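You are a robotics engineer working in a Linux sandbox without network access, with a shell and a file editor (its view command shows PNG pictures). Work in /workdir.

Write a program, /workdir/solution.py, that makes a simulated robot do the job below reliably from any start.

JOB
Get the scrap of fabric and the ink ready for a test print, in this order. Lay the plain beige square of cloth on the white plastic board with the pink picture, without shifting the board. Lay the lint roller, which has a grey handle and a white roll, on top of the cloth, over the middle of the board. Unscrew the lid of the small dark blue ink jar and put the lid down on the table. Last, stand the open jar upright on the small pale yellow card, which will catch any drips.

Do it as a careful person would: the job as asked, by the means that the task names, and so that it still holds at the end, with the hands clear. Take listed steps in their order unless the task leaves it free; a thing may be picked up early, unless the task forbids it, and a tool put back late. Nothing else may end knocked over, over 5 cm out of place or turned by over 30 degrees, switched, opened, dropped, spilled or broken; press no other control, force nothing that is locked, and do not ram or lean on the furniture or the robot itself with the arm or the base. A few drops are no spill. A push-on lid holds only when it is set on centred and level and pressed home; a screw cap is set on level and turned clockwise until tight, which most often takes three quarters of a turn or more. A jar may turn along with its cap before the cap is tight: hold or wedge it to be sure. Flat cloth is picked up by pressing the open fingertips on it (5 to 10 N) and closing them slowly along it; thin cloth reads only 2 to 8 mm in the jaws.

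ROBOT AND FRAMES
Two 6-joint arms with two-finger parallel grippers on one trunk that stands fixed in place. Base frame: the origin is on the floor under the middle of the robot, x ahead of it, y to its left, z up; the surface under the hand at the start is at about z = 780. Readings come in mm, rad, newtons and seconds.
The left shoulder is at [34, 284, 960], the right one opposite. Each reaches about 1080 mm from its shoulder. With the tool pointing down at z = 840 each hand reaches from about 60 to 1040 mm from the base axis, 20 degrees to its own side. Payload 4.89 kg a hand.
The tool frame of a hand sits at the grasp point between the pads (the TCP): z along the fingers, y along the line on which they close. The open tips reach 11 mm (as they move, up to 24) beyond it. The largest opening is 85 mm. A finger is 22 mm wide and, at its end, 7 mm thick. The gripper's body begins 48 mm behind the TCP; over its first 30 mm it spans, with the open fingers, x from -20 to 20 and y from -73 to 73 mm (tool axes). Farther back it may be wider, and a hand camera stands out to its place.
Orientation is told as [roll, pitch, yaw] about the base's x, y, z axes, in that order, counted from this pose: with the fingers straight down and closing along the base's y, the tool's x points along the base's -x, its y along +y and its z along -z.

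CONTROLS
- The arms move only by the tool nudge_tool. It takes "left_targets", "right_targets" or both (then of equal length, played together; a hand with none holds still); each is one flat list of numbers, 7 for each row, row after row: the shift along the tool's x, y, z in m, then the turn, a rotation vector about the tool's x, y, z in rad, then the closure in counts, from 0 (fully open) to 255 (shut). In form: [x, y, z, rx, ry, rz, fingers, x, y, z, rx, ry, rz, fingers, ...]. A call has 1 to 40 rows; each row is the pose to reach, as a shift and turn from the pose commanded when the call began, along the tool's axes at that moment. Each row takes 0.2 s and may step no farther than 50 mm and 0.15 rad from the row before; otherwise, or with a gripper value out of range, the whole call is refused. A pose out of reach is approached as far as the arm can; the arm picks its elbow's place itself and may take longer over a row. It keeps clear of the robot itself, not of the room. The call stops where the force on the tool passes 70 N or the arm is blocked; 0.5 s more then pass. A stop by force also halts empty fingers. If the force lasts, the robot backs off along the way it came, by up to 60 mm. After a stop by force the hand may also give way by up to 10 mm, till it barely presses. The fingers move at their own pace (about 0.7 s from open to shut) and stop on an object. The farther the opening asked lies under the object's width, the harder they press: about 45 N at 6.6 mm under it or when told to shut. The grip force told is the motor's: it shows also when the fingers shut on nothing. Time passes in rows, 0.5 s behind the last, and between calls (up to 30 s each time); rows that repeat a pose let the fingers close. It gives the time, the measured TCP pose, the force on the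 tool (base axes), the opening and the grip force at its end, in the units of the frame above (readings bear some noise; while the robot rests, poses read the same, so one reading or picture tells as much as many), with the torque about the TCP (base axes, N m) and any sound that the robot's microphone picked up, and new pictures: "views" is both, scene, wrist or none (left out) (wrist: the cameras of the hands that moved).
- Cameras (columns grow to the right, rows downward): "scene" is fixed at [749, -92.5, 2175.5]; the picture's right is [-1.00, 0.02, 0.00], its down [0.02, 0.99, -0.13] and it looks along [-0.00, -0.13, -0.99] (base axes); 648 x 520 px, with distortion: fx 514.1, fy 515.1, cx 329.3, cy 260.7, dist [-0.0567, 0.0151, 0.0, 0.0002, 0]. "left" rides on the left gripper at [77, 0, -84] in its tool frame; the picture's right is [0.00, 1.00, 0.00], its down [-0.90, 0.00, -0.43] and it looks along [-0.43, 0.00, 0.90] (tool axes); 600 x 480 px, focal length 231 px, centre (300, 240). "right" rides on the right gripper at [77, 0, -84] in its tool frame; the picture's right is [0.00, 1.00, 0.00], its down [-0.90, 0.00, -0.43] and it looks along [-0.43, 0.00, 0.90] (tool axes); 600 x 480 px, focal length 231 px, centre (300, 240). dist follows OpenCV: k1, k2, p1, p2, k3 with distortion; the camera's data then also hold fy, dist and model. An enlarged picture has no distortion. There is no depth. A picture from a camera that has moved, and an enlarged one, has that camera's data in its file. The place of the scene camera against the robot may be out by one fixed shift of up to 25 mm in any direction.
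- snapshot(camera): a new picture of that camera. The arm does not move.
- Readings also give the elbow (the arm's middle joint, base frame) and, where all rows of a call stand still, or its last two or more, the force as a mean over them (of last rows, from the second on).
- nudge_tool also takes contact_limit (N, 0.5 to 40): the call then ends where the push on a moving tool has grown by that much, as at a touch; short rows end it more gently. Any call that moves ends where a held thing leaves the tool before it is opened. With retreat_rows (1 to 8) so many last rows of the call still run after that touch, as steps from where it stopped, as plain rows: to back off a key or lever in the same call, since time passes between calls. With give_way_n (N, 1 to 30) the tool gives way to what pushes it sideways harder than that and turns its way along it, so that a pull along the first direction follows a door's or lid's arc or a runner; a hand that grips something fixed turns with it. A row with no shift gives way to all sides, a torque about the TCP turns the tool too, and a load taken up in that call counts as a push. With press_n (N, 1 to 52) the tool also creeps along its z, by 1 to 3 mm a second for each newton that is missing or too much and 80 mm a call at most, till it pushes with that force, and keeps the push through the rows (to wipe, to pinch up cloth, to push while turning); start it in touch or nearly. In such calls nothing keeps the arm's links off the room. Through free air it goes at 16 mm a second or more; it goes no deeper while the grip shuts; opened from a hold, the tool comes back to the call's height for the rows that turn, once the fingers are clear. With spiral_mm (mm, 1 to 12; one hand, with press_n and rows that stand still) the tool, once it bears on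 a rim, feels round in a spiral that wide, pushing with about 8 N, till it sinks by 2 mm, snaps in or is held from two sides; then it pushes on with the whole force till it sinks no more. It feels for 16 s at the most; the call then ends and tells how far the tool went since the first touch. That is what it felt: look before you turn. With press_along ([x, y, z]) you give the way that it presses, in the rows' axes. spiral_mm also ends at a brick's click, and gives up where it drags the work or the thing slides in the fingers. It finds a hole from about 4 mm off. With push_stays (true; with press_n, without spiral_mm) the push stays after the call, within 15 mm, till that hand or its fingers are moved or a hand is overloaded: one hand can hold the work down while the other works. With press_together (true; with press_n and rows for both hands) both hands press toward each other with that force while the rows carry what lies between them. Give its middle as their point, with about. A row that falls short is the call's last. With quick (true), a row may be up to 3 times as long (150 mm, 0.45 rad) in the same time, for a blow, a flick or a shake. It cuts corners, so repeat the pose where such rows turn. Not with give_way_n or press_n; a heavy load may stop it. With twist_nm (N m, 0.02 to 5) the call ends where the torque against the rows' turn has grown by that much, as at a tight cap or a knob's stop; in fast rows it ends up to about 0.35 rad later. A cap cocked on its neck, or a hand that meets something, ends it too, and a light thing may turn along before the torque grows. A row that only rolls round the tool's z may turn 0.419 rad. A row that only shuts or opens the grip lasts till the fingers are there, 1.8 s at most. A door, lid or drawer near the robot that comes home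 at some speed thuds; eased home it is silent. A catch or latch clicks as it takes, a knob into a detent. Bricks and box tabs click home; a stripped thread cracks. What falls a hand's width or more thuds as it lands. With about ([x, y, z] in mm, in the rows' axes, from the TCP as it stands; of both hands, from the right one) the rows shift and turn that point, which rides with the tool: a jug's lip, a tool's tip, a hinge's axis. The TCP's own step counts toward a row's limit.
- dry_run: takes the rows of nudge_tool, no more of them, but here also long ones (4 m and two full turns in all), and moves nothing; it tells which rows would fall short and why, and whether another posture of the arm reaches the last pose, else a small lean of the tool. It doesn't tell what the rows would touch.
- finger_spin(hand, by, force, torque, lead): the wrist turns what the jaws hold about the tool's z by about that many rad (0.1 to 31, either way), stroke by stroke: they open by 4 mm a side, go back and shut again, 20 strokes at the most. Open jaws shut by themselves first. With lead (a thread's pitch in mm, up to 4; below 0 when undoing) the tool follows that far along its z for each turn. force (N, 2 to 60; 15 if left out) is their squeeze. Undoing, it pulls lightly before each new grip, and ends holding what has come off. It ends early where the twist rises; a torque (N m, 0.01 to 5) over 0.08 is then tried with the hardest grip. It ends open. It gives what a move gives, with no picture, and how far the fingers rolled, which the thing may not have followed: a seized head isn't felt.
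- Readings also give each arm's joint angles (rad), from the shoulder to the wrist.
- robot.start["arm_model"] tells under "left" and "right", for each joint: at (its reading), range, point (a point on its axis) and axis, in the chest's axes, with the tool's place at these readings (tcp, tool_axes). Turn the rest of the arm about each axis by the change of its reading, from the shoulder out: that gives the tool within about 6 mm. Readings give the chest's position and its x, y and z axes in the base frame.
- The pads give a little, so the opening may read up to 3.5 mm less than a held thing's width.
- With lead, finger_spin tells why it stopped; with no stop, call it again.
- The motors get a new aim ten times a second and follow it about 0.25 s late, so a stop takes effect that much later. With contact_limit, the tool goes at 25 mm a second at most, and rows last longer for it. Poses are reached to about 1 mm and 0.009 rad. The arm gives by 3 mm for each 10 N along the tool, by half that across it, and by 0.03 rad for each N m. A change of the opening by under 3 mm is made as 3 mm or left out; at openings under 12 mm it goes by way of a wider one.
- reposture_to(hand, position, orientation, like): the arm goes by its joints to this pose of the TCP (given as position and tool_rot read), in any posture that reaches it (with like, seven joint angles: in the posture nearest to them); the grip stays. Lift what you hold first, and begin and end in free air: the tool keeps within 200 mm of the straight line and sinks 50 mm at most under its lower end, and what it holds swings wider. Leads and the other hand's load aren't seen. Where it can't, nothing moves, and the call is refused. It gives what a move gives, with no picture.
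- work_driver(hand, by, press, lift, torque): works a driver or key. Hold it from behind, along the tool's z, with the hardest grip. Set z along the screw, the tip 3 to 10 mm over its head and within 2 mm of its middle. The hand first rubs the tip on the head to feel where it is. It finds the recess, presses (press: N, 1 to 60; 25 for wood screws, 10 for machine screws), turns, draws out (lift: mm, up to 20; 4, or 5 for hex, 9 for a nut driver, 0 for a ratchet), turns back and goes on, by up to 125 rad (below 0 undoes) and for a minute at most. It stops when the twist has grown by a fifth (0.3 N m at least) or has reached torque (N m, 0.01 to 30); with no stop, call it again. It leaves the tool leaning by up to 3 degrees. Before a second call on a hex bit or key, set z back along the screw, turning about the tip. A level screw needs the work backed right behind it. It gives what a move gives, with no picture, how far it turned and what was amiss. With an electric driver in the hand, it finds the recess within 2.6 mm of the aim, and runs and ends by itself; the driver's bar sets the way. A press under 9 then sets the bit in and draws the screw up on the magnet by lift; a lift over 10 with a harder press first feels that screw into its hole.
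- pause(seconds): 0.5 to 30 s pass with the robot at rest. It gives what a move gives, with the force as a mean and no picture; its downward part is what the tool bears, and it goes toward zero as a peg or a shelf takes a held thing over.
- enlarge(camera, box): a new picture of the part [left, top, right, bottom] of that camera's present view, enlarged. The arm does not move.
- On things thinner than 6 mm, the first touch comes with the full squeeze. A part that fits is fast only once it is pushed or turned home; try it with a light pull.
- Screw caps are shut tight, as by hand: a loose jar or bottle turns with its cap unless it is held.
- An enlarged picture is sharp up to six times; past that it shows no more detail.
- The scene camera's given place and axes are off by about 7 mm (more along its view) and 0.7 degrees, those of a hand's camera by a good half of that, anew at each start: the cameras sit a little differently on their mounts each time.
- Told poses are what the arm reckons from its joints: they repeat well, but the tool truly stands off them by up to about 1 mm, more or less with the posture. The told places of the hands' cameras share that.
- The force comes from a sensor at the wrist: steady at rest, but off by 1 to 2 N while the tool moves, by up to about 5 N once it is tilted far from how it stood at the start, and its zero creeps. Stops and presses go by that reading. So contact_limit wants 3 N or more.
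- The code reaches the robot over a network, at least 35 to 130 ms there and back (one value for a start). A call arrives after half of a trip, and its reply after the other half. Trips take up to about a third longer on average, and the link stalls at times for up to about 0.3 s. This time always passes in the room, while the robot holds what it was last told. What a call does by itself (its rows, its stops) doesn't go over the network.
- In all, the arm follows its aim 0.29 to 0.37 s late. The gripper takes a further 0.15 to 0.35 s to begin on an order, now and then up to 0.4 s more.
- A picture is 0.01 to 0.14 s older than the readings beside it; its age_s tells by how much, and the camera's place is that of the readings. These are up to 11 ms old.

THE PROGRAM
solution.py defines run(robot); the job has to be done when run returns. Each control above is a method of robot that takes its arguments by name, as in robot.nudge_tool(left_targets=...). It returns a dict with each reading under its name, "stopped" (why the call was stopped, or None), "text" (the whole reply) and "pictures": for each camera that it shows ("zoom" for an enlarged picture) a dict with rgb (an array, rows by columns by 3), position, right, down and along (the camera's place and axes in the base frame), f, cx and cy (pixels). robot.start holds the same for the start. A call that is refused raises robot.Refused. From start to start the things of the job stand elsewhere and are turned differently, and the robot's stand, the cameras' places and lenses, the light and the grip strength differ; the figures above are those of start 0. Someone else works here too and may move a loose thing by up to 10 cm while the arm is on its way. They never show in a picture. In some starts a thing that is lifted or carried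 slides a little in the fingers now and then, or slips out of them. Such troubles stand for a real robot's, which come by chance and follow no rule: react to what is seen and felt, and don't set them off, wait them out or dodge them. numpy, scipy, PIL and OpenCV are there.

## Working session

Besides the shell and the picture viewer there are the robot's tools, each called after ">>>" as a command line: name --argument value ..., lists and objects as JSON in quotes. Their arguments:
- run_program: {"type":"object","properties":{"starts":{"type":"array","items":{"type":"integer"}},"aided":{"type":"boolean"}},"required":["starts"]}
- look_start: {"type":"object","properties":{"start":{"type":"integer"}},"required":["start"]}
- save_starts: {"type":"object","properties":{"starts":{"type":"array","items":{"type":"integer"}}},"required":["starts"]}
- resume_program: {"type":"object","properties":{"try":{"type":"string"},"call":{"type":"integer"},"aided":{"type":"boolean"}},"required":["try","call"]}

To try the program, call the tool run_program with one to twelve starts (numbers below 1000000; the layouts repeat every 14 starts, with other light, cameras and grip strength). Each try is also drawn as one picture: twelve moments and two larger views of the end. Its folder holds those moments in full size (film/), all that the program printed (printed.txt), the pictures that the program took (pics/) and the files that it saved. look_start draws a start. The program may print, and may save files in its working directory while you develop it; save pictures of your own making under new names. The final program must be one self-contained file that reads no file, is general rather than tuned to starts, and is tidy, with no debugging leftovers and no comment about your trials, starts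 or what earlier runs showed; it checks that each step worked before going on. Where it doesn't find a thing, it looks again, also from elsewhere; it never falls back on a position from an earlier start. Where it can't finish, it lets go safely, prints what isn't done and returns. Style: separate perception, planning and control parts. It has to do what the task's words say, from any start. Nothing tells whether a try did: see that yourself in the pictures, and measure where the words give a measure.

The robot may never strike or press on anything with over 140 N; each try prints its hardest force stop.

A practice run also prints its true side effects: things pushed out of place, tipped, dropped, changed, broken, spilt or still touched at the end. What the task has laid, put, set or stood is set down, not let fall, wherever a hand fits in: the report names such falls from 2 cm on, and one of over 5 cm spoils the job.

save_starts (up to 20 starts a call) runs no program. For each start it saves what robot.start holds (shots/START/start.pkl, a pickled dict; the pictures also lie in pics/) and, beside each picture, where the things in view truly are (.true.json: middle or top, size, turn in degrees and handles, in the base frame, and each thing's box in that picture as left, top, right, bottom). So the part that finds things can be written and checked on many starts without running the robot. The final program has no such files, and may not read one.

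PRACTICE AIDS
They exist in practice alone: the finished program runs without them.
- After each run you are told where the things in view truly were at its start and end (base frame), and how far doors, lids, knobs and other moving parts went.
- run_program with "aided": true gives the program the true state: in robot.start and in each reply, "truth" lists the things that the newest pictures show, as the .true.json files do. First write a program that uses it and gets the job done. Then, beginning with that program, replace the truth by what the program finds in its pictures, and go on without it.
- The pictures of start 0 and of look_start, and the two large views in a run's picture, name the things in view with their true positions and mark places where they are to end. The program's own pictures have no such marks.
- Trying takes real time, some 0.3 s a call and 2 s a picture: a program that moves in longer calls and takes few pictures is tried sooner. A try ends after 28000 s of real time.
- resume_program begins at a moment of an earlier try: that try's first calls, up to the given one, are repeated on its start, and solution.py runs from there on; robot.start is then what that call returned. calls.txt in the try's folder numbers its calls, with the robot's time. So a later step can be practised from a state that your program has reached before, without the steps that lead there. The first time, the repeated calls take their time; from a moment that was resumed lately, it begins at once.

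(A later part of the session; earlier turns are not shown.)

```bash
cd /workdir/dev; wc -l p*.py; cat p0_head.py p1_perception.py
```

```text
  140 p0_head.py
  307 p1_perception.py
  240 p2_planning.py
  114 p3_control.py
  346 p4_job.py
 1147 total
"""Get the cloth, the lint roller and the ink jar ready for a test print.

The parts are geometry, perception, planning, control and the job itself.
Lengths are in mm, angles in rad, and places are in the robot's base frame.
"""
from dataclasses import dataclass, replace
from itertools import product

import cv2
import numpy as np
from scipy.spatial.transform import Rotation

HANDS = ("left", "right")
UP = np.array([0.0, 0.0, 1.0])
DEG = np.pi / 180

TABLE_Z = 780.0
CLOTH_SIDE = 303.0
BOARD_SIZE, BOARD_THICKNESS = (408.0, 287.0), 2.0
CARD_SIZE = (150.0, 105.0)
ROLLER_LENGTH, ROLL_LENGTH, ROLL_RADIUS, HANDLE_RADIUS = 217.0, 104.0, 25.5, 12.5
JAR_RADIUS, JAR_SHOULDER, JAR_HEIGHT = 31.0, 58.0, 81.0
LID_RADIUS, LID_HEIGHT = 26.3, 14.0

OPEN, SHUT = 85.0, 0.0
FINGERTIP, PALM = 22.0, 48.0
CAMERA_MOUNT = np.array([77.0, 0.0, -84.0])


class Setback(Exception):
    """A step did not go as planned and has to be begun again."""


# ---------------------------------------------------------------- geometry

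def above(point, z):
    return np.array([point[0], point[1], z], float)


def heading(angle):
    return np.array([np.cos(angle), np.sin(angle), 0.0])


def bearing(vector):
    return np.arctan2(vector[1], vector[0])


def flat_distance(a, b):
    return np.hypot(a[0] - b[0], a[1] - b[1])


def wrap(angle, period=2 * np.pi):
    return (angle + period / 2) % period - period / 2


def turn(vector):
    return Rotation.from_rotvec(vector).as_matrix()


@dataclass(frozen=True)
class Pose:
    """A tool pose. With no pitch and roll the fingers point down and close square to `yaw`."""
    point: np.ndarray
    yaw: float = 0.0
    pitch: float = 0.0
    roll: float = 0.0

    @classmethod
    def read(cls, reply, hand):
        roll, pitch, yaw = reply[f"{hand}_tool_rot"]
        return cls(np.array(reply[f"{hand}_position"], float), yaw, pitch, roll)

    @property
    def axes(self):
        return Rotation.from_euler("xyz", [self.roll, self.pitch, self.yaw]).as_matrix() * [-1, 1, -1]

    def shifted(self, offset):
        return replace(self, point=self.point + offset)

    def at_height(self, z):
        return replace(self, point=above(self.point, z))

    def backed(self, distance):
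        return self.shifted(-distance * self.axes[:, 2])

    def toward(self, other, share):
        return Pose(*(mine + (theirs - mine) * share for mine, theirs in zip(vars(self).values(), vars(other).values())))


class ArmModel:
    """Where the links of one arm are, and which tool poses it can take."""
    STRETCH_MARGIN = 12.0
    ROLL_MARGIN = 8 * DEG

    def __init__(self, start, hand):
        model = start["arm_model"][hand]
        self.hand = hand
        self.at = np.array(model["at"])
        self.points = np.array(model["point"]) @ np.array(start["chest axes"]) + start["chest position"]
        self.axes = np.array(model["axis"]) @ np.array(start["chest axes"])
        self.base = self.points[0]
        across = self.axes[1]
        in_plane = self.points - np.outer((self.points - self.base) @ across, across)
        self.offset = (self.points[5] - self.base) @ across
        self.length = np.linalg.norm(in_plane[3] - self.base) + np.linalg.norm(in_plane[4] - in_plane[3])
        to_tcp = np.subtract(model["tcp"], model["point"][5])
        self.wrist_link, self.tool_length = abs(to_tcp @ model["axis"][5]), abs(to_tcp @ model["axis"][6])
        self.roll_limit = model["range"][6][1]

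    def joints(self, reply):
        """The joints' places, from the base to the flange."""
        changes = np.array(reply[f"{self.hand}_joint angles"]) - self.at
        points = self.points.copy()
        for k in reversed(range(len(points))):
            points[k:] = (points[k:] - points[k]) @ turn(self.axes[k] * changes[k]).T + points[k]
        return points

    def posture(self, pose):
        """How far the arm stretches for this pose, and the last joint's angle."""
        axes = pose.axes
        wrist = pose.point - self.tool_length * axes[:, 2] - self.base
        swing = bearing(wrist) - np.arcsin(np.clip(self.offset / np.hypot(*wrist[:2]), -1, 1))
        across = heading(swing + np.pi / 2)
        link = np.cross(axes[:, 2], across)
        link /= np.linalg.norm(link)
        stretch = np.linalg.norm(wrist - self.wrist_link * link - self.offset * across)
        upright_roll = swing - pose.yaw
        return stretch, upright_roll + wrap(np.arctan2(axes[:, 1] @ link, -axes[:, 0] @ link) - upright_roll)

    def drawn_in(self, pose):
        """The pose itself, or one nearer to the shoulder if it is out of reach."""
        for _ in range(3):
            excess = self.posture(pose)[0] - self.length + self.STRETCH_MARGIN
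            pose = pose.shifted(-max(excess, 0.0) * heading(bearing(pose.point - self.base)))
        return pose

    def reaches(self, *poses):
        return all(stretch < self.length - self.STRETCH_MARGIN and abs(roll) < self.roll_limit - self.ROLL_MARGIN
                   for stretch, roll in map(self.posture, poses))


# -------------------------------------------------------------- perception

TABLE_MIDDLE, TABLE_REACH = np.array([800.0, -70.0, 0.0]), 560.0
WORK_AREA = (280.0, -700.0, 1300.0, 560.0)


@dataclass(frozen=True)
class Thing:
    """Something found on the table; `fit` is 1 where the pictures match it wholly."""
    centre: np.ndarray
    yaw: float = 0.0
    fit: float = 0.0
    seen: float = 0.0


def ramp(value, zero, one):
    return np.clip((value - zero) / (one - zero), 0, 1)


class Picture:
    """A camera picture, with the parts that the robot hides and the colour of the table in it."""

    def __init__(self, camera, reply, models):
        self.camera = camera
        self.data = reply["pictures"][camera]
        self.position = np.asarray(self.data["position"], float)
        self.rgb = cv2.GaussianBlur(np.asarray(self.data["rgb"], np.float32), (0, 0), 0.7)
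        self.clear = np.ones(self.rgb.shape[:2], np.uint8)
        for hand in HANDS:
            pose = Pose.read(reply, hand)
            if hand == camera:
                self._hide_own_gripper(pose, reply[f"{hand}_width"])
            else:
                self._hide_arm(pose, models[hand].joints(reply))
        self.table_colour = self._table_colour()

    def project(self, points):
        """Pixel places of points, and their depths."""
        data = self.data
        rays = np.asarray(points, float) - self.position
        depth = rays @ data["along"]
        x, y = (rays @ data[axis] / np.maximum(depth, 1.0) for axis in ("right", "down"))
        k1, k2, p1, p2, k3 = data.get("dist", np.zeros(5))
        r2 = np.minimum(x * x + y * y, 4.0)
        gain = 1 + r2 * (k1 + r2 * (k2 + r2 * k3))
        x, y = (x * gain + 2 * p1 * x * y + p2 * (r2 + 2 * x * x), y * gain + 2 * p2 * x * y + p1 * (r2 + 2 * y * y))
        pixels = np.stack([data["cx"] + data["f"] * x, data["cy"] + data.get("fy", data["f"]) * y], -1)
        return np.clip(pixels - 0.5, -1e4, 1e4), depth

    def sample(self, points):
        """Colours at a grid of points, and how well each is seen (0 where it is not)."""
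        pixels, depth = self.project(points)
        pixels = pixels.astype(np.float32)
        colours = cv2.remap(self.rgb, pixels, None, cv2.INTER_LINEAR, borderMode=cv2.BORDER_REPLICATE)
        clear = cv2.remap(self.clear, pixels, None, cv2.INTER_NEAREST) * (depth > 1)
        rays = self.position - points
        distance = np.linalg.norm(rays, axis=-1)
        steepness = rays[..., 2] / distance
        return colours, (clear * (steepness > 0.35) * steepness * self.data["f"] / distance).astype(np.float32)

    def _hide_arm(self, pose, joints):
        along, out = pose.axes[:, 2], pose.axes[:, 1]
        wrist = joints[-1] - 100 * along
        chain = [joints[0], joints[1], joints[3], joints[4], joints[5], wrist, joints[-1]]
        links = [(a, b, 80.0) for a, b in zip(chain[:-2], chain[1:-1])]
        links += [(wrist, pose.point - 80 * along, 55.0), (joints[-1], pose.point + pose.axes @ CAMERA_MOUNT, 35.0)]
        links += [(pose.point - 70 * along + 40 * side * out, pose.point + 10 * along + 35 * side * out, 38.0)
                  for side in (-1, 1)]
        for start, end, radius in links:
            pixels, depths = self.project(np.linspace(start, end, 14))
            for pixel, depth in zip(pixels, depths):
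                if depth > radius:
                    slant = 1 + np.sum((pixel - [self.data["cx"], self.data["cy"]]) ** 2) / self.data["f"] ** 2
                    size = self.data["f"] * (radius + 12) / depth * np.sqrt(min(slant, 3.0))
                    cv2.circle(self.clear, tuple(int(v) for v in pixel), int(size), 0, -1)

    def _hide_own_gripper(self, pose, opening):
        half = opening / 2
        blocks = [((half - 3, half + 13), (-22, 27), 14), ((half - 14, half + 34), (-50, -8), 22),
                  ((0, 78), (-80, -44), 24)]
        for (ys, zs, thickness), side in product(blocks, (-1, 1)):
            corners = np.array([(x, side * y, z) for x, y, z in product((-thickness, thickness), ys, zs)])
            pixels, _ = self.project(pose.point + corners @ pose.axes.T)
            cv2.fillConvexPoly(self.clear, cv2.convexHull(pixels.astype(np.int32)), 0)

    def _table_colour(self):
        """The bare table is the mottled part of the picture."""
        colours, quality = self.sample(grid(WORK_AREA, 4.0, TABLE_Z))
        level = np.log(colours.mean(-1) + 10)
        detail = np.abs(level - cv2.medianBlur(level, 5))
        mottle = ramp(cv2.medianBlur(detail, 5), 0.008, 0.025) * (quality > 0)
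        table = colours[mottle > 0.5] if np.sum(mottle > 0.5) > 50 else self.rgb.reshape(-1, 3)
        return np.maximum(np.median(table, axis=0), 1.0)


def grid(area, cell, z):
    """Points of a level grid; x runs along its columns and y down its rows."""
    x, y = np.meshgrid(np.arange(area[0], area[2], cell), np.arange(area[1], area[3], cell))
    return np.stack([x, y, np.full_like(x, z)], -1)


def surroundings(centre, radius):
    return centre[0] - radius, centre[1] - radius, centre[0] + radius, centre[1] + radius


def colour_classes(colours, table_colour):
    """How much each colour belongs to each class, judged against the table's colour."""
    red, green, blue = np.moveaxis(np.log((colours + 4) / (table_colour + 4)), -1, 0)
    yellowness, redness, level = green - blue, red - green, np.exp(green)
    glare = ramp(colours[..., 1], 244, 253)
    bright = np.maximum(ramp(level, 1.3, 1.6), glare)
    neutral = ramp(yellowness, -0.055, -0.105)
    washed_out = ramp(colours[..., 2], 225, 245) * glare
    pink = ramp(redness, 0.03, 0.12) * ramp(np.exp(red), 1.4, 1.7) * ramp(yellowness, 0.0, -0.1)
    magenta = ramp(redness, 0.6, 0.9)
    white = np.maximum(ramp(level, 1.5, 1.9), glare) * neutral
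    ink = ramp(-yellowness, 0.35, 0.55) * ramp(redness, 0.0, -0.15)
    dark = np.maximum(ink, ramp(yellowness, -0.05, -0.11) * ramp(level, 1.15, 0.95) * ramp(redness, 0.2, 0.1))
    grey = ramp(yellowness, -0.06, -0.12) * ramp(level, 0.8, 1.0) * ramp(level, 2.3, 2.0) * (1 - pink) * (1 - glare)
    wood = ramp(redness, 0.08, 0.14) * ramp(yellowness, 0.06, 0.14)
    return {
        "beige": bright * (1 - neutral) * ramp(redness, 0.12, 0.06) * ramp(yellowness, 0.25, 0.15),
        "yellow": np.maximum(ramp(level, 1.6, 2.0), glare) * np.maximum(ramp(yellowness, -0.06, 0.0), 0.7 * washed_out),
        "board": np.maximum(white, pink) * (1 - magenta),
        "white": np.maximum(white * (1 - pink), 0.5 * grey),
        "grey": grey,
        "dark": dark,
        "ink": ink,
        "bright": bright,
        "solid": np.maximum.reduce([dark, grey * ramp(level, 1.95, 1.8), wood]),
    }


class TopView:
    """Pictures merged into maps of the colour classes on a level plane."""

    def __init__(self, pictures, area, cell, height=0.0):
        self.cell = cell
        self.points = grid(area, cell, TABLE_Z + height)
        samples = [(picture, *picture.sample(self.points)) for picture in pictures]
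        total = sum(quality ** 4 for _, _, quality in samples)
        self.known = (total > 0).astype(np.float32)
        self.maps = {}
        for picture, colours, quality in samples:
            share = quality ** 4 / np.maximum(total, 1e-20)
            for name, value in colour_classes(colours, picture.table_colour).items():
                self.maps[name] = self.maps.get(name, 0) + (share * value).astype(np.float32)

    def distance_to(self, place):
        return np.linalg.norm(self.points[..., :2] - place[:2], axis=-1)

    def blots(self, name, margin):
        """The broad areas of a colour class, with their gaps closed and a margin round them."""
        area = (self.maps[name] > 0.5).astype(np.uint8)
        for growth in np.array([-6.0, 6.0 + 45.0, margin - 45.0]) / self.cell:
            distance = cv2.distanceTransform(1 - area if growth > 0 else area, cv2.DIST_L2, 5)
            area = (distance <= growth if growth > 0 else distance > -growth).astype(np.uint8)
        return area.astype(np.float32)


@dataclass(frozen=True)
class Shape:
    """What a thing looks like.

    Each part is (colour class, corners of a convex body in the thing's own frame, width of a rim free of that class).
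    It is matched on the level plane at `height`, and looks the same after a turn by `period` (0 if it is round).
    What may lie on it is told as (colour class, width of the shadow round that).
    """
    parts: tuple
    period: float = 0.0
    height: float = 0.0
    covered_by: tuple = ()

    @property
    def is_flat(self):
        return self.height < 5.0

    def outlines(self, yaw, eye):
        """The parts' outlines on the plane, as seen from `eye`, which is told from the thing's foot."""
        for _, corners, _ in self.parts:
            corners = corners @ turn(UP * yaw).T
            spread = (eye[2] - self.height) / np.maximum(eye[2] - corners[:, 2:], eye[2] / 3)
            yield cv2.convexHull((eye[:2] + (corners[:, :2] - eye[:2]) * spread).astype(np.float32))[:, 0]

    def radius(self, yaws, eye):
        return 16.0 + max(np.linalg.norm(outline, axis=1).max() for yaw in yaws for outline in self.outlines(yaw, eye))

    def stencils(self, yaw, eye, cell, radius):
        """For each part its colour class, its inside and its rim; a part hides those listed after it."""
        half = int(np.ceil(radius / cell))
        free = np.ones((2 * half + 1,) * 2, np.float32)
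        for (name, _, rim), outline in zip(self.parts, self.outlines(yaw, eye)):
            corners = [np.round((outline / cell + half) * 16).astype(np.int32)]
            inside = cv2.fillPoly(np.zeros(free.shape, np.uint8), corners, 255, cv2.LINE_AA, 4)
            around = cv2.polylines(inside.copy(), corners, True, 255, max(1, int(2 * rim / cell)), cv2.LINE_AA, 4)
            yield name, free * inside / 255, free * (around.astype(np.float32) - inside) / 255
            free = free * (255 - inside) / 255


def sheet(length, width, z):
    return np.array([(x * length / 2, y * width / 2, z) for x, y in product((-1, 1), repeat=2)])


def standing(*rings):
    """A round body from its (height, radius) rings."""
    return np.array([radius * heading(a) + z * UP for z, radius in rings for a in np.arange(0, 360, 15) * DEG])


def lying(*rings):
    """A round body on the roller's axis, from its (place along the axis, radius) rings."""
    return standing(*rings)[:, ::-1] + ROLL_RADIUS * UP


SHAPES = {
    "cloth": Shape((("beige", sheet(CLOTH_SIDE, CLOTH_SIDE, 1.0), 15.0),), np.pi / 2, 1.0),
    "board": Shape((("board", sheet(*BOARD_SIZE, BOARD_THICKNESS), 15.0),), np.pi, BOARD_THICKNESS, ("beige", 2.0)),
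    "card": Shape((("yellow", sheet(*CARD_SIZE, 1.0), 15.0),), np.pi, 1.0, ("dark", 20.0)),
    "roller": Shape((("white", lying((1.0, ROLL_RADIUS), (1.0 + ROLL_LENGTH, ROLL_RADIUS)), 10.0),
                     ("grey", lying((-106.0, 9.0), (-60.0, HANDLE_RADIUS), (0.0, 10.0)), 6.0)), 2 * np.pi, ROLL_RADIUS),
    "jar": Shape((("dark", standing((0.0, JAR_RADIUS), (JAR_SHOULDER, JAR_RADIUS), (JAR_HEIGHT, LID_RADIUS)), 12.0),),
                 0.0, JAR_HEIGHT / 2),
    "lid": Shape((("dark", standing((0.0, LID_RADIUS), (LID_HEIGHT, LID_RADIUS)), 10.0),), 0.0, LID_HEIGHT / 2),
}


def correlate(image, kernel):
    return cv2.filter2D(image, -1, kernel, borderType=cv2.BORDER_CONSTANT)


def match(pictures, shape, near, reach, cell, yaws, ruled_out=()):
    """The best place and turn of a shape within `reach` of `near`."""
    eye = pictures[0].position - above(near, TABLE_Z)
    radius = shape.radius(yaws, eye)
    view = TopView(pictures, surroundings(near, reach + radius), cell, shape.height)
    allowed = np.abs(view.points - near)[..., :2].max(axis=-1) <= reach
    for place in ruled_out:
        allowed &= view.distance_to(place) > 50.0
    telling = view.known * (1 - view.blots(*shape.covered_by)) if shape.covered_by else view.known
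    votes = {name: (2 * view.maps[name] - 1) * telling for name, _, _ in shape.parts}
    best = None
    for yaw in yaws:
        stencils = list(shape.stencils(yaw, eye, cell, radius))
        score = sum(correlate(votes[name], inside) - correlate(view.maps[name], rim) for name, inside, rim in stencils)
        spot = np.unravel_index(np.argmax(np.where(allowed, score, -np.inf)), score.shape)
        if best is None or score[spot] > best[0]:
            best = score[spot], spot, yaw, sum(inside for _, inside, _ in stencils)
    score, spot, yaw, footprint = best
    seen = correlate(telling, footprint)[spot]
    return Thing(above(view.points[spot], 0.0), yaw, float(score / max(seen, 1.0)), float(seen / footprint.sum()))


def fits(pictures, shape, near, reach, ruled_out):
    """The likeliest places of a shape: each is searched for coarsely, then refined with its outline from there."""
    size = max(np.linalg.norm(corners[:, :2], axis=1).max() for _, corners, _ in shape.parts)
    cell = float(np.clip(size / 30, 2.0 if reach < 200 else 4.0, 6.0))
    ruled_out = list(ruled_out)

    def turns(middle, spread, step):
        return middle + np.arange(-spread, spread + 1e-3, step) if shape.period else [0.0]

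    for _ in range(1 if shape.is_flat else 3):
        thing = match(pictures, shape, near, reach, cell, turns(0.0, shape.period / 2, 5 * DEG), ruled_out)
        ruled_out.append(thing.centre)
        if not shape.is_flat:
            thing = match(pictures, shape, thing.centre, 30.0, cell, turns(thing.yaw, 20 * DEG, 4 * DEG))
        thing = match(pictures, shape, thing.centre, 3 * cell, cell / 3, turns(thing.yaw, 4 * DEG, 0.8 * DEG))
        yield thing
        if thing.fit * thing.seen > 0.7:
            return


def find(name, pictures, near=TABLE_MIDDLE, reach=TABLE_REACH, ruled_out=()):
    """The named thing as these pictures show it, or None."""
    shape = SHAPES[name]
    groups = [pictures] if shape.is_flat else [[picture] for picture in pictures]
    least_seen = 0.12 if name == "board" else 0.3
    things = [thing for group in groups for thing in fits(group, shape, near, reach, ruled_out)
              if thing.fit > 0.5 and thing.seen > least_seen]
    return max(things, key=lambda thing: thing.fit * np.sqrt(thing.seen), default=None)


def jar_is_open(picture, jar):
    """An open jar shows its blue mouth where a shut one shows the grey lid."""
    view = TopView([picture], surroundings(jar.centre, LID_RADIUS), 1.0, JAR_HEIGHT - 2)
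    mouth = (view.distance_to(jar.centre) < LID_RADIUS - 7) & (view.known > 0)
    return mouth.any() and view.maps["ink"][mouth].mean() > 0.4


def cloth_edge(picture, point, outward):
    """How far past `point`, which lies about on the cloth's edge, the cloth really ends."""
    steps, band = np.arange(-35.0, 20.0), np.arange(-8.0, 9.0, 2.0)
    points = above(point, TABLE_Z + 1) + steps[:, None, None] * outward + band[None, :, None] * np.cross(UP, outward)
    colours, quality = picture.sample(points)
    profile = np.log(colours.mean(axis=1) + 4)
    differs = np.abs(profile - np.median(profile[:15], axis=0)).max(axis=1) > 0.16
    edge = np.argmax(differs & (steps > -20))
    return steps[edge] if differs[edge] and steps[edge] > -20 and quality[:edge + 1].all() else 0.0


def patches(pictures, names):
    """The (x, y) points of all patches of these colour classes that are too broad to be paint stains."""
    view = TopView(pictures, WORK_AREA, 4.0)
    marked = cv2.blur(sum(view.maps[name] for name in names), (2, 2)) > 0.6
    broad = cv2.morphologyEx(marked.astype(np.uint8), cv2.MORPH_OPEN, cv2.getStructuringElement(cv2.MORPH_ELLIPSE, (5, 5)))
    return view.points[broad > 0][:, :2]
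```

```bash
cd /workdir/dev; cat p2_planning.py p3_control.py
```

```text
# ---------------------------------------------------------------- planning

YAW_RANGE = 172 * DEG
TRAVEL_Z = TABLE_Z + 160.0
HOVER = 100.0
CLUTTER_HEIGHT = 100.0
LOW_CARRY, HIGH_CARRY = 18.0, CLUTTER_HEIGHT + 15.0
PARKED = {"left": Pose(np.array([400.0, 600.0, 1020.0])), "right": Pose(np.array([400.0, -680.0, 1020.0]))}

PINCH_OPENING, PINCH_INSET, PINCH_SPAN = 50.0, 35.0, CLOTH_SIDE - 62.0
CLOTH_SLACK = 3.5
HANGING_LENGTH = CLOTH_SIDE - PINCH_INSET - PINCH_OPENING / 2
HANGING_Z = TABLE_Z + HANGING_LENGTH + 28.0

ROLLER_AIM = 12.0

JAR_GRIP_Z = TABLE_Z + 50.0
HOLDER_YAW, HOLDER_PITCH, HOLDER_Z = 80 * DEG, 75 * DEG, TABLE_Z + 35.0
LID_GRIP_Z = TABLE_Z + JAR_HEIGHT - LID_HEIGHT + 20.0


def cheapest(options, failure):
    """The plan of the cheapest (cost, plan) option."""
    options = list(options)
    if not options:
        raise Setback(failure)
    return min(options, key=lambda option: option[0])[1]


def distances_to_line(points, start, end):
    start, span = np.asarray(start)[:2], np.subtract(end, start)[:2]
    shares = np.clip((points - start) @ span / max(span @ span, 1e-6), 0, 1)
    return np.linalg.norm(points - start - shares[:, None] * span, axis=1)


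def gap_to_line(points, start, end):
    return distances_to_line(points, start, end).min(initial=np.inf)


def outside_board(points, board, margin=20.0):
    own = (points - board.centre[:2]) @ turn(UP * board.yaw)[:2, :2]
    return points[np.any(np.abs(own) > np.array(BOARD_SIZE) / 2 + margin, axis=1)]


def roller_ends(roller):
    return [roller.centre + side * ROLLER_LENGTH / 2 * heading(roller.yaw) for side in (-1, 1)]


def camera_pose(model, target, distance):
    """A pose from which the hand's camera sees `target` clear of the fingers."""
    outward = bearing(target - model.base)
    for lean in np.arange(0, 60, 10) * DEG:
        pose = Pose(above(target, TABLE_Z), np.clip(outward, -60 * DEG, 60 * DEG), -lean)
        sight = pose.axes @ [-np.sin(6 * DEG), 0.0, np.cos(6 * DEG)]
        pose = pose.shifted(-distance * sight - pose.axes @ CAMERA_MOUNT)
        pose = pose.at_height(max(pose.point[2], TRAVEL_Z))
        if model.reaches(pose):
            return pose
    return None


def carry_height(obstacles, lines_from, lines_to, room):
    """How far to lift a thing, given as a line, so that it passes all obstacles by `room` or goes over them."""
    lines = np.linspace(lines_from, lines_to, 25)
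    return LOW_CARRY if all(gap_to_line(obstacles, *line) > room for line in lines) else HIGH_CARRY


def free_spot(occupied, region, wanted, room, keep_off=()):
    """The spot of `region` (a square) that is nearest to `wanted` and has `room` round it."""
    steps = np.linspace(-1, 1, 21) * (CLOTH_SIDE / 2 - 55.0)
    spots = np.array([region.centre + a * heading(region.yaw) + b * heading(region.yaw + np.pi / 2)
                      for a, b in product(steps, steps)])
    lack = np.array([max(0.0, room - gap_to_line(occupied, spot, spot)) for spot in spots])
    for start, end, gap in keep_off:
        lack += np.maximum(0.0, gap - distances_to_line(spots[:, :2], start, end))
    return spots[np.argmin(np.linalg.norm(spots - above(wanted, 0.0), axis=1) + 20 * lack)]


@dataclass(frozen=True)
class ClothHold:
    """Where two hands hold one edge of the cloth: the point between their fingertips, and the way the edge faces."""
    middle: np.ndarray
    facing: float
    leans: tuple = (0.0, 0.0)
    span: float = PINCH_SPAN

    def pose(self, hand):
        side = 1 if hand == "left" else -1
        tips = self.middle + side * self.span / 2 * heading(self.facing + np.pi / 2)
        return Pose(tips, self.facing - np.pi / 2, -self.leans[HANDS.index(hand)]).backed(FINGERTIP)

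    def poses(self):
        return {hand: self.pose(hand) for hand in HANDS}

    def edge(self):
        return [self.middle + side * CLOTH_SIDE / 2 * heading(self.facing + np.pi / 2) for side in (-1, 1)]

    def moved(self, forward, z):
        return replace(self, middle=above(self.middle + forward * heading(self.facing), z))

    def in_reach(self, models):
        return all(models[hand].reaches(pose) and abs(pose.yaw) < np.pi for hand, pose in self.poses().items())


def edge_facings(yaw):
    """The ways in which those edges of a square face that two hands can take side by side."""
    facings = wrap(yaw + np.arange(4) * np.pi / 2)
    return facings[np.abs(facings) < 75 * DEG]


def lean_pairs():
    return product(np.array([0, 8, 16, 24, -8, -16]) * DEG, repeat=2)


def plan_pinch(models, cloth):
    """The hold with which the cloth is taken up by its far edge."""
    def options():
        for facing, leans in product(edge_facings(cloth.yaw), lean_pairs()):
            hold = ClothHold(cloth.centre, facing, leans).moved(CLOTH_SIDE / 2 - PINCH_INSET, TABLE_Z)
            if all(stage.in_reach(models) for stage in (hold, hold.moved(0, TABLE_Z + HOVER), lifted(hold))):
                yield abs(facing) + 4 * np.abs(leans).sum(), hold
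    return cheapest(options(), "the cloth is out of reach")


def fit_pinch_to_edges(hold, pictures):
    """Move the two pinches to where each hand's picture shows its corner of the cloth."""
    forward, tips = heading(hold.facing), []
    for hand, side in zip(HANDS, (1, -1)):
        outward, margin = side * heading(hold.facing + np.pi / 2), (CLOTH_SIDE - PINCH_SPAN) / 2
        tip = hold.middle + hold.span / 2 * outward
        tips.append(tip + forward * cloth_edge(pictures[hand], tip + PINCH_INSET * forward, forward)
                    + outward * cloth_edge(pictures[hand], tip + margin * outward, outward))
    across = tips[0] - tips[1]
    return replace(hold, middle=np.mean(tips, axis=0), facing=bearing(across) - np.pi / 2, span=np.linalg.norm(across))


def lifted(hold):
    return hold.moved(-HANGING_LENGTH / 2, HANGING_Z)


def draping(hold):
    """The holds that unroll the hanging cloth, given one over the middle of where it is to lie.

    The hands come down from ahead at the end, so that the short flap beyond the pinch turns outward.
    """
    last = HANGING_LENGTH - CLOTH_SIDE / 2
    return (hold.moved(-CLOTH_SIDE / 2 - 12, HANGING_Z), hold.moved(last + 7, TABLE_Z + 33),
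            hold.moved(last + 1, TABLE_Z + 10), hold.moved(last + 1, TABLE_Z + 5))


def plan_laying(models, board, span):
    """The hold over the middle of the place where the cloth is to lie, square to the board."""
    def options():
        for facing, shift, leans in product(edge_facings(board.yaw), (0, -15, 15, -30, 30), lean_pairs()):
            hold = ClothHold(board.centre + shift * heading(board.yaw), facing, leans, span)
            cost = abs(facing) + 4 * np.abs(leans).sum() + abs(shift) / 25
            yield cost, hold
    for _, hold in sorted(options(), key=lambda option: option[0]):
        stages = draping(hold)
        if all(stage.in_reach(models) for stage in (*stages, stages[-1].moved(30, TABLE_Z + 60))):
            return hold
    raise Setback("the board is out of reach")


@dataclass(frozen=True)
class Transfer:
    """A pick and the matching place of one hand."""
    hand: str
    pick: Pose
    place: Pose
    opening: float = OPEN


def workable(model, pose):
    return abs(pose.yaw) < YAW_RANGE and model.reaches(pose, pose.backed(HOVER), pose.shifted(LOW_CARRY * UP))


def crowding(pose, obstacles):
    """A cost for obstacles close to the open fingers, or under the hand and its camera where these come low."""
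    out = 60 * pose.axes[:, 1]
    cost = max(0.0, 45.0 - gap_to_line(obstacles, pose.point - out, pose.point + out)) / 10
    for part in (CAMERA_MOUNT, [0.0, 55.0, -70.0], [0.0, -55.0, -70.0], [0.0, 0.0, -130.0]):
        point = pose.point + pose.axes @ part
        if point[2] < TABLE_Z + CLUTTER_HEIGHT + 20:
            cost += max(0.0, 45.0 - gap_to_line(obstacles, point, point)) / 20
    return cost


def roller_grip(roller, grip, flip, pitch, roll):
    """The pose and opening for a grip at `grip` along the axis, with the tips off the table and the palm off the roll."""
    opening = OPEN if grip > 0 else 2 * HANDLE_RADIUS + 37
    pose = Pose(above(roller.centre + grip * heading(roller.yaw), TABLE_Z + ROLL_RADIUS), wrap(roller.yaw + flip), pitch, roll)
    drops = np.abs(pose.axes[2])
    for_tips = drops @ [11.0, min(opening / 2, 35.0) + 7, FINGERTIP] + 3.0 - ROLL_RADIUS
    for_palm = drops @ [20.0, 0.0, -PALM] + 3.0 + ROLL_RADIUS
    return pose.backed(max(3.0, for_tips / drops[2], for_palm / drops[2])), opening


def plan_roller(models, roller, target, obstacles):
    """Take the roller by its handle if that is in reach, else by the roll, and keep it level."""
    grips = {-28.0: 0.0, -50.0: 0.3, -75.0: 0.8, 30.0: 1.2, 55.0: 1.2, 82.0: 1.6}
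    pitches, rolls = np.array([-20, -10, 0, 10, 20, 28, 35, 42]) * DEG, np.array([0, -12, 12, -22, 22]) * DEG

    def options():
        for hand, (grip, grip_cost), flip, pitch, roll in product(HANDS, grips.items(), (0, np.pi), pitches, rolls):
            pick, opening = roller_grip(roller, grip, flip, pitch, roll)
            if not workable(models[hand], pick):
                continue
            for swing in np.array([0, -30, 30, -60, 60, -90, 90]) * DEG:
                offset = turn(UP * swing) @ (pick.point - roller.centre - ROLLER_AIM * heading(roller.yaw))
                place = replace(pick, point=target + offset + (BOARD_THICKNESS + 1) * UP, yaw=pick.yaw + swing)
                if workable(models[hand], place):
                    cost = grip_cost + 2 * abs(pitch) + 5 * abs(roll) + abs(swing) + 0.1 * abs(pick.yaw)
                    yield cost + crowding(pick, obstacles) + 0.5 * (hand == "left"), Transfer(hand, pick, place, opening)
                    break
    return cheapest(options(), "the roller is out of reach")


def plan_upright(models, start, goal, z, obstacles, place_yaw=None):
    """Take a round, standing thing from above and set it down upright, with the jaws at `place_yaw` if given."""
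    yaws = np.arange(-90, 91, 15) * DEG

    def options():
        for hand, lean in product(HANDS, np.array([0, 8, 16, 24]) * DEG):
            picks, places = ([pose for pose in (Pose(above(point, z), yaw, -lean) for yaw in choices)
                              if workable(models[hand], pose)]
                             for point, choices in ((start, yaws), (goal, yaws if place_yaw is None else [place_yaw])))
            picks, places = ([(crowding(pose, obstacles) + 0.2 * abs(pose.yaw), pose) for pose in poses]
                             for poses in (picks, places))
            for (pick_cost, pick), (place_cost, place) in product(picks, places):
                cost = pick_cost + place_cost + 8 * lean + 0.3 * abs(pick.yaw - place.yaw)
                yield cost + 0.1 * (hand == "left"), Transfer(hand, pick, place)
    return cheapest(options(), "it is out of reach")


def holder_pose(centre):
    """The left hand's hold on the jar's body: nearly level, so that the lid stays free from above."""
    return Pose(above(centre, HOLDER_Z), HOLDER_YAW, HOLDER_PITCH).backed(6.0)


# ----------------------------------------------------------------- control

class Arms:
    """Moves, grips and pictures, in terms of poses in the base frame."""
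    ROWS_A_CALL = 40

    def __init__(self, robot, models):
        self.robot = robot
        self.models = models
        self.reply = robot.start
        self.opening = {hand: OPEN for hand in HANDS}

    def pose(self, hand):
        return Pose.read(self.reply, hand)

    def width(self, hand):
        return self.reply[f"{hand}_width"]

    def lifting_force(self, hand):
        return self.reply.get(f"{hand}_mean force", self.reply[f"{hand}_ft_force"])[2]

    def picture(self, camera):
        reply = self.robot.snapshot(camera=camera)
        return Picture(camera, {**self.reply, **reply}, self.models)

    def play(self, tracks, **options):
        """Play one list of (pose, opening) for each hand, and tell why it stopped early, if it did."""
        count = max(map(len, tracks.values()))
        tracks = {hand: track + track[-1:] * (count - len(track)) for hand, track in tracks.items()}
        for first in range(0, count, self.ROWS_A_CALL):
            parts = {hand: track[first:first + self.ROWS_A_CALL] for hand, track in tracks.items()}
            targets = {f"{hand}_targets": self._rows(hand, part) for hand, part in parts.items()}
            self.reply = self.robot.nudge_tool(**targets, **options)
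            self.opening.update({hand: part[-1][1] for hand, part in parts.items()})
            if self.reply["stopped"]:
                return self.reply["stopped"]
            if "out of reach" in self.reply["text"]:
                raise Setback("a pose was out of reach")
        return None

    def _rows(self, hand, track):
        origin = self.pose(hand)
        into_tool = origin.axes.T
        return [float(value) for pose, opening in track for value in (
            *into_tool @ (pose.point - origin.point) / 1000,
            *Rotation.from_matrix(into_tool @ pose.axes).as_rotvec(),
            255 * np.clip(1 - opening / OPEN, 0, 1))]

    def move(self, routes, step=40.0, opening=None, smooth=False, rest=0, **options):
        """Move hands through their lists of poses; lists of equal length keep time with each other."""
        routes = {hand: [self.pose(hand), *route] for hand, route in routes.items()}
        tracks = {hand: [] for hand in routes}
        for leg in range(max(map(len, routes.values())) - 1):
            legs = {hand: route[leg:leg + 2] for hand, route in routes.items() if len(route) > leg + 1}
            rows = max(max(np.linalg.norm(b.point - a.point) / step,
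                           (abs(b.yaw - a.yaw) + abs(b.pitch - a.pitch) + abs(b.roll - a.roll)) / 0.13)
                       for a, b in legs.values())
            shares = np.linspace(0, 1, int(rows * (np.pi / 2 if smooth else 1)) + 2)[1:]
            if smooth:
                shares = (1 - np.cos(np.pi * shares)) / 2
            for hand, (a, b) in legs.items():
                tracks[hand] += [(a.toward(b, share), self.opening[hand] if opening is None else opening)
                                 for share in shares]
        return self.play({hand: track + track[-1:] * rest for hand, track in tracks.items()}, **options)

    def go(self, routes, **options):
        """A move that nothing should stop."""
        stopped = self.move(routes, **options)
        if stopped:
            raise Setback(stopped)

    def travel(self, goals, opening=OPEN):
        """Take empty hands to their goals, over everything that stands on the table."""
        routes = {}
        for hand, goal in goals.items():
            here = self.pose(hand)
            if flat_distance(here.point, goal.point) < 25 and abs(here.yaw - goal.yaw) < 0.3:
                routes[hand] = [goal]
            else:
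                stages = [here.toward(goal, share) for share in np.linspace(0, 1, 7)]
                raised = [stage.at_height(max(stage.point[2], TRAVEL_Z)) for stage in stages]
                routes[hand] = [*map(self.models[hand].drawn_in, raised), goal]
        self.go(routes, step=46.0, opening=opening)

    def park(self, *hands):
        goals = {hand: PARKED[hand] for hand in hands
                 if np.linalg.norm(self.pose(hand).point - PARKED[hand].point) > 30}
        if goals:
            self.travel(goals)

    def set_jaws(self, hands, *openings, **options):
        self.play({hand: [(self.pose(hand), opening) for opening in openings] for hand in hands}, **options)

    def reach_in(self, goals, limit=6.0):
        """Go slowly to where open jaws are to close; touching anything on the way is a setback."""
        if self.move({hand: [goal] for hand, goal in goals.items()}, step=6.0, contact_limit=limit):
            raise Setback("the fingers touched something on their way in")

    def grip(self, hand, least, most):
        self.set_jaws([hand], SHUT)
        if not least < self.width(hand) < most:
            raise Setback(f"the {hand} hand closed to {self.width(hand):.0f} mm")

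    def touch_down(self, hand, depth):
        """Lower what the hand holds until the table bears it, and tell whether it does."""
        goal = self.pose(hand).shifted(-depth * UP)
        return bool(self.move({hand: [goal]}, step=2.5, contact_limit=4.0))

    def release(self, hand, opening):
        """Open the jaws gently and draw the fingers out."""
        self.set_jaws([hand], min(self.width(hand) + 6, opening), opening)
        self.move({hand: [self.pose(hand).backed(HOVER)]}, step=25.0)
```

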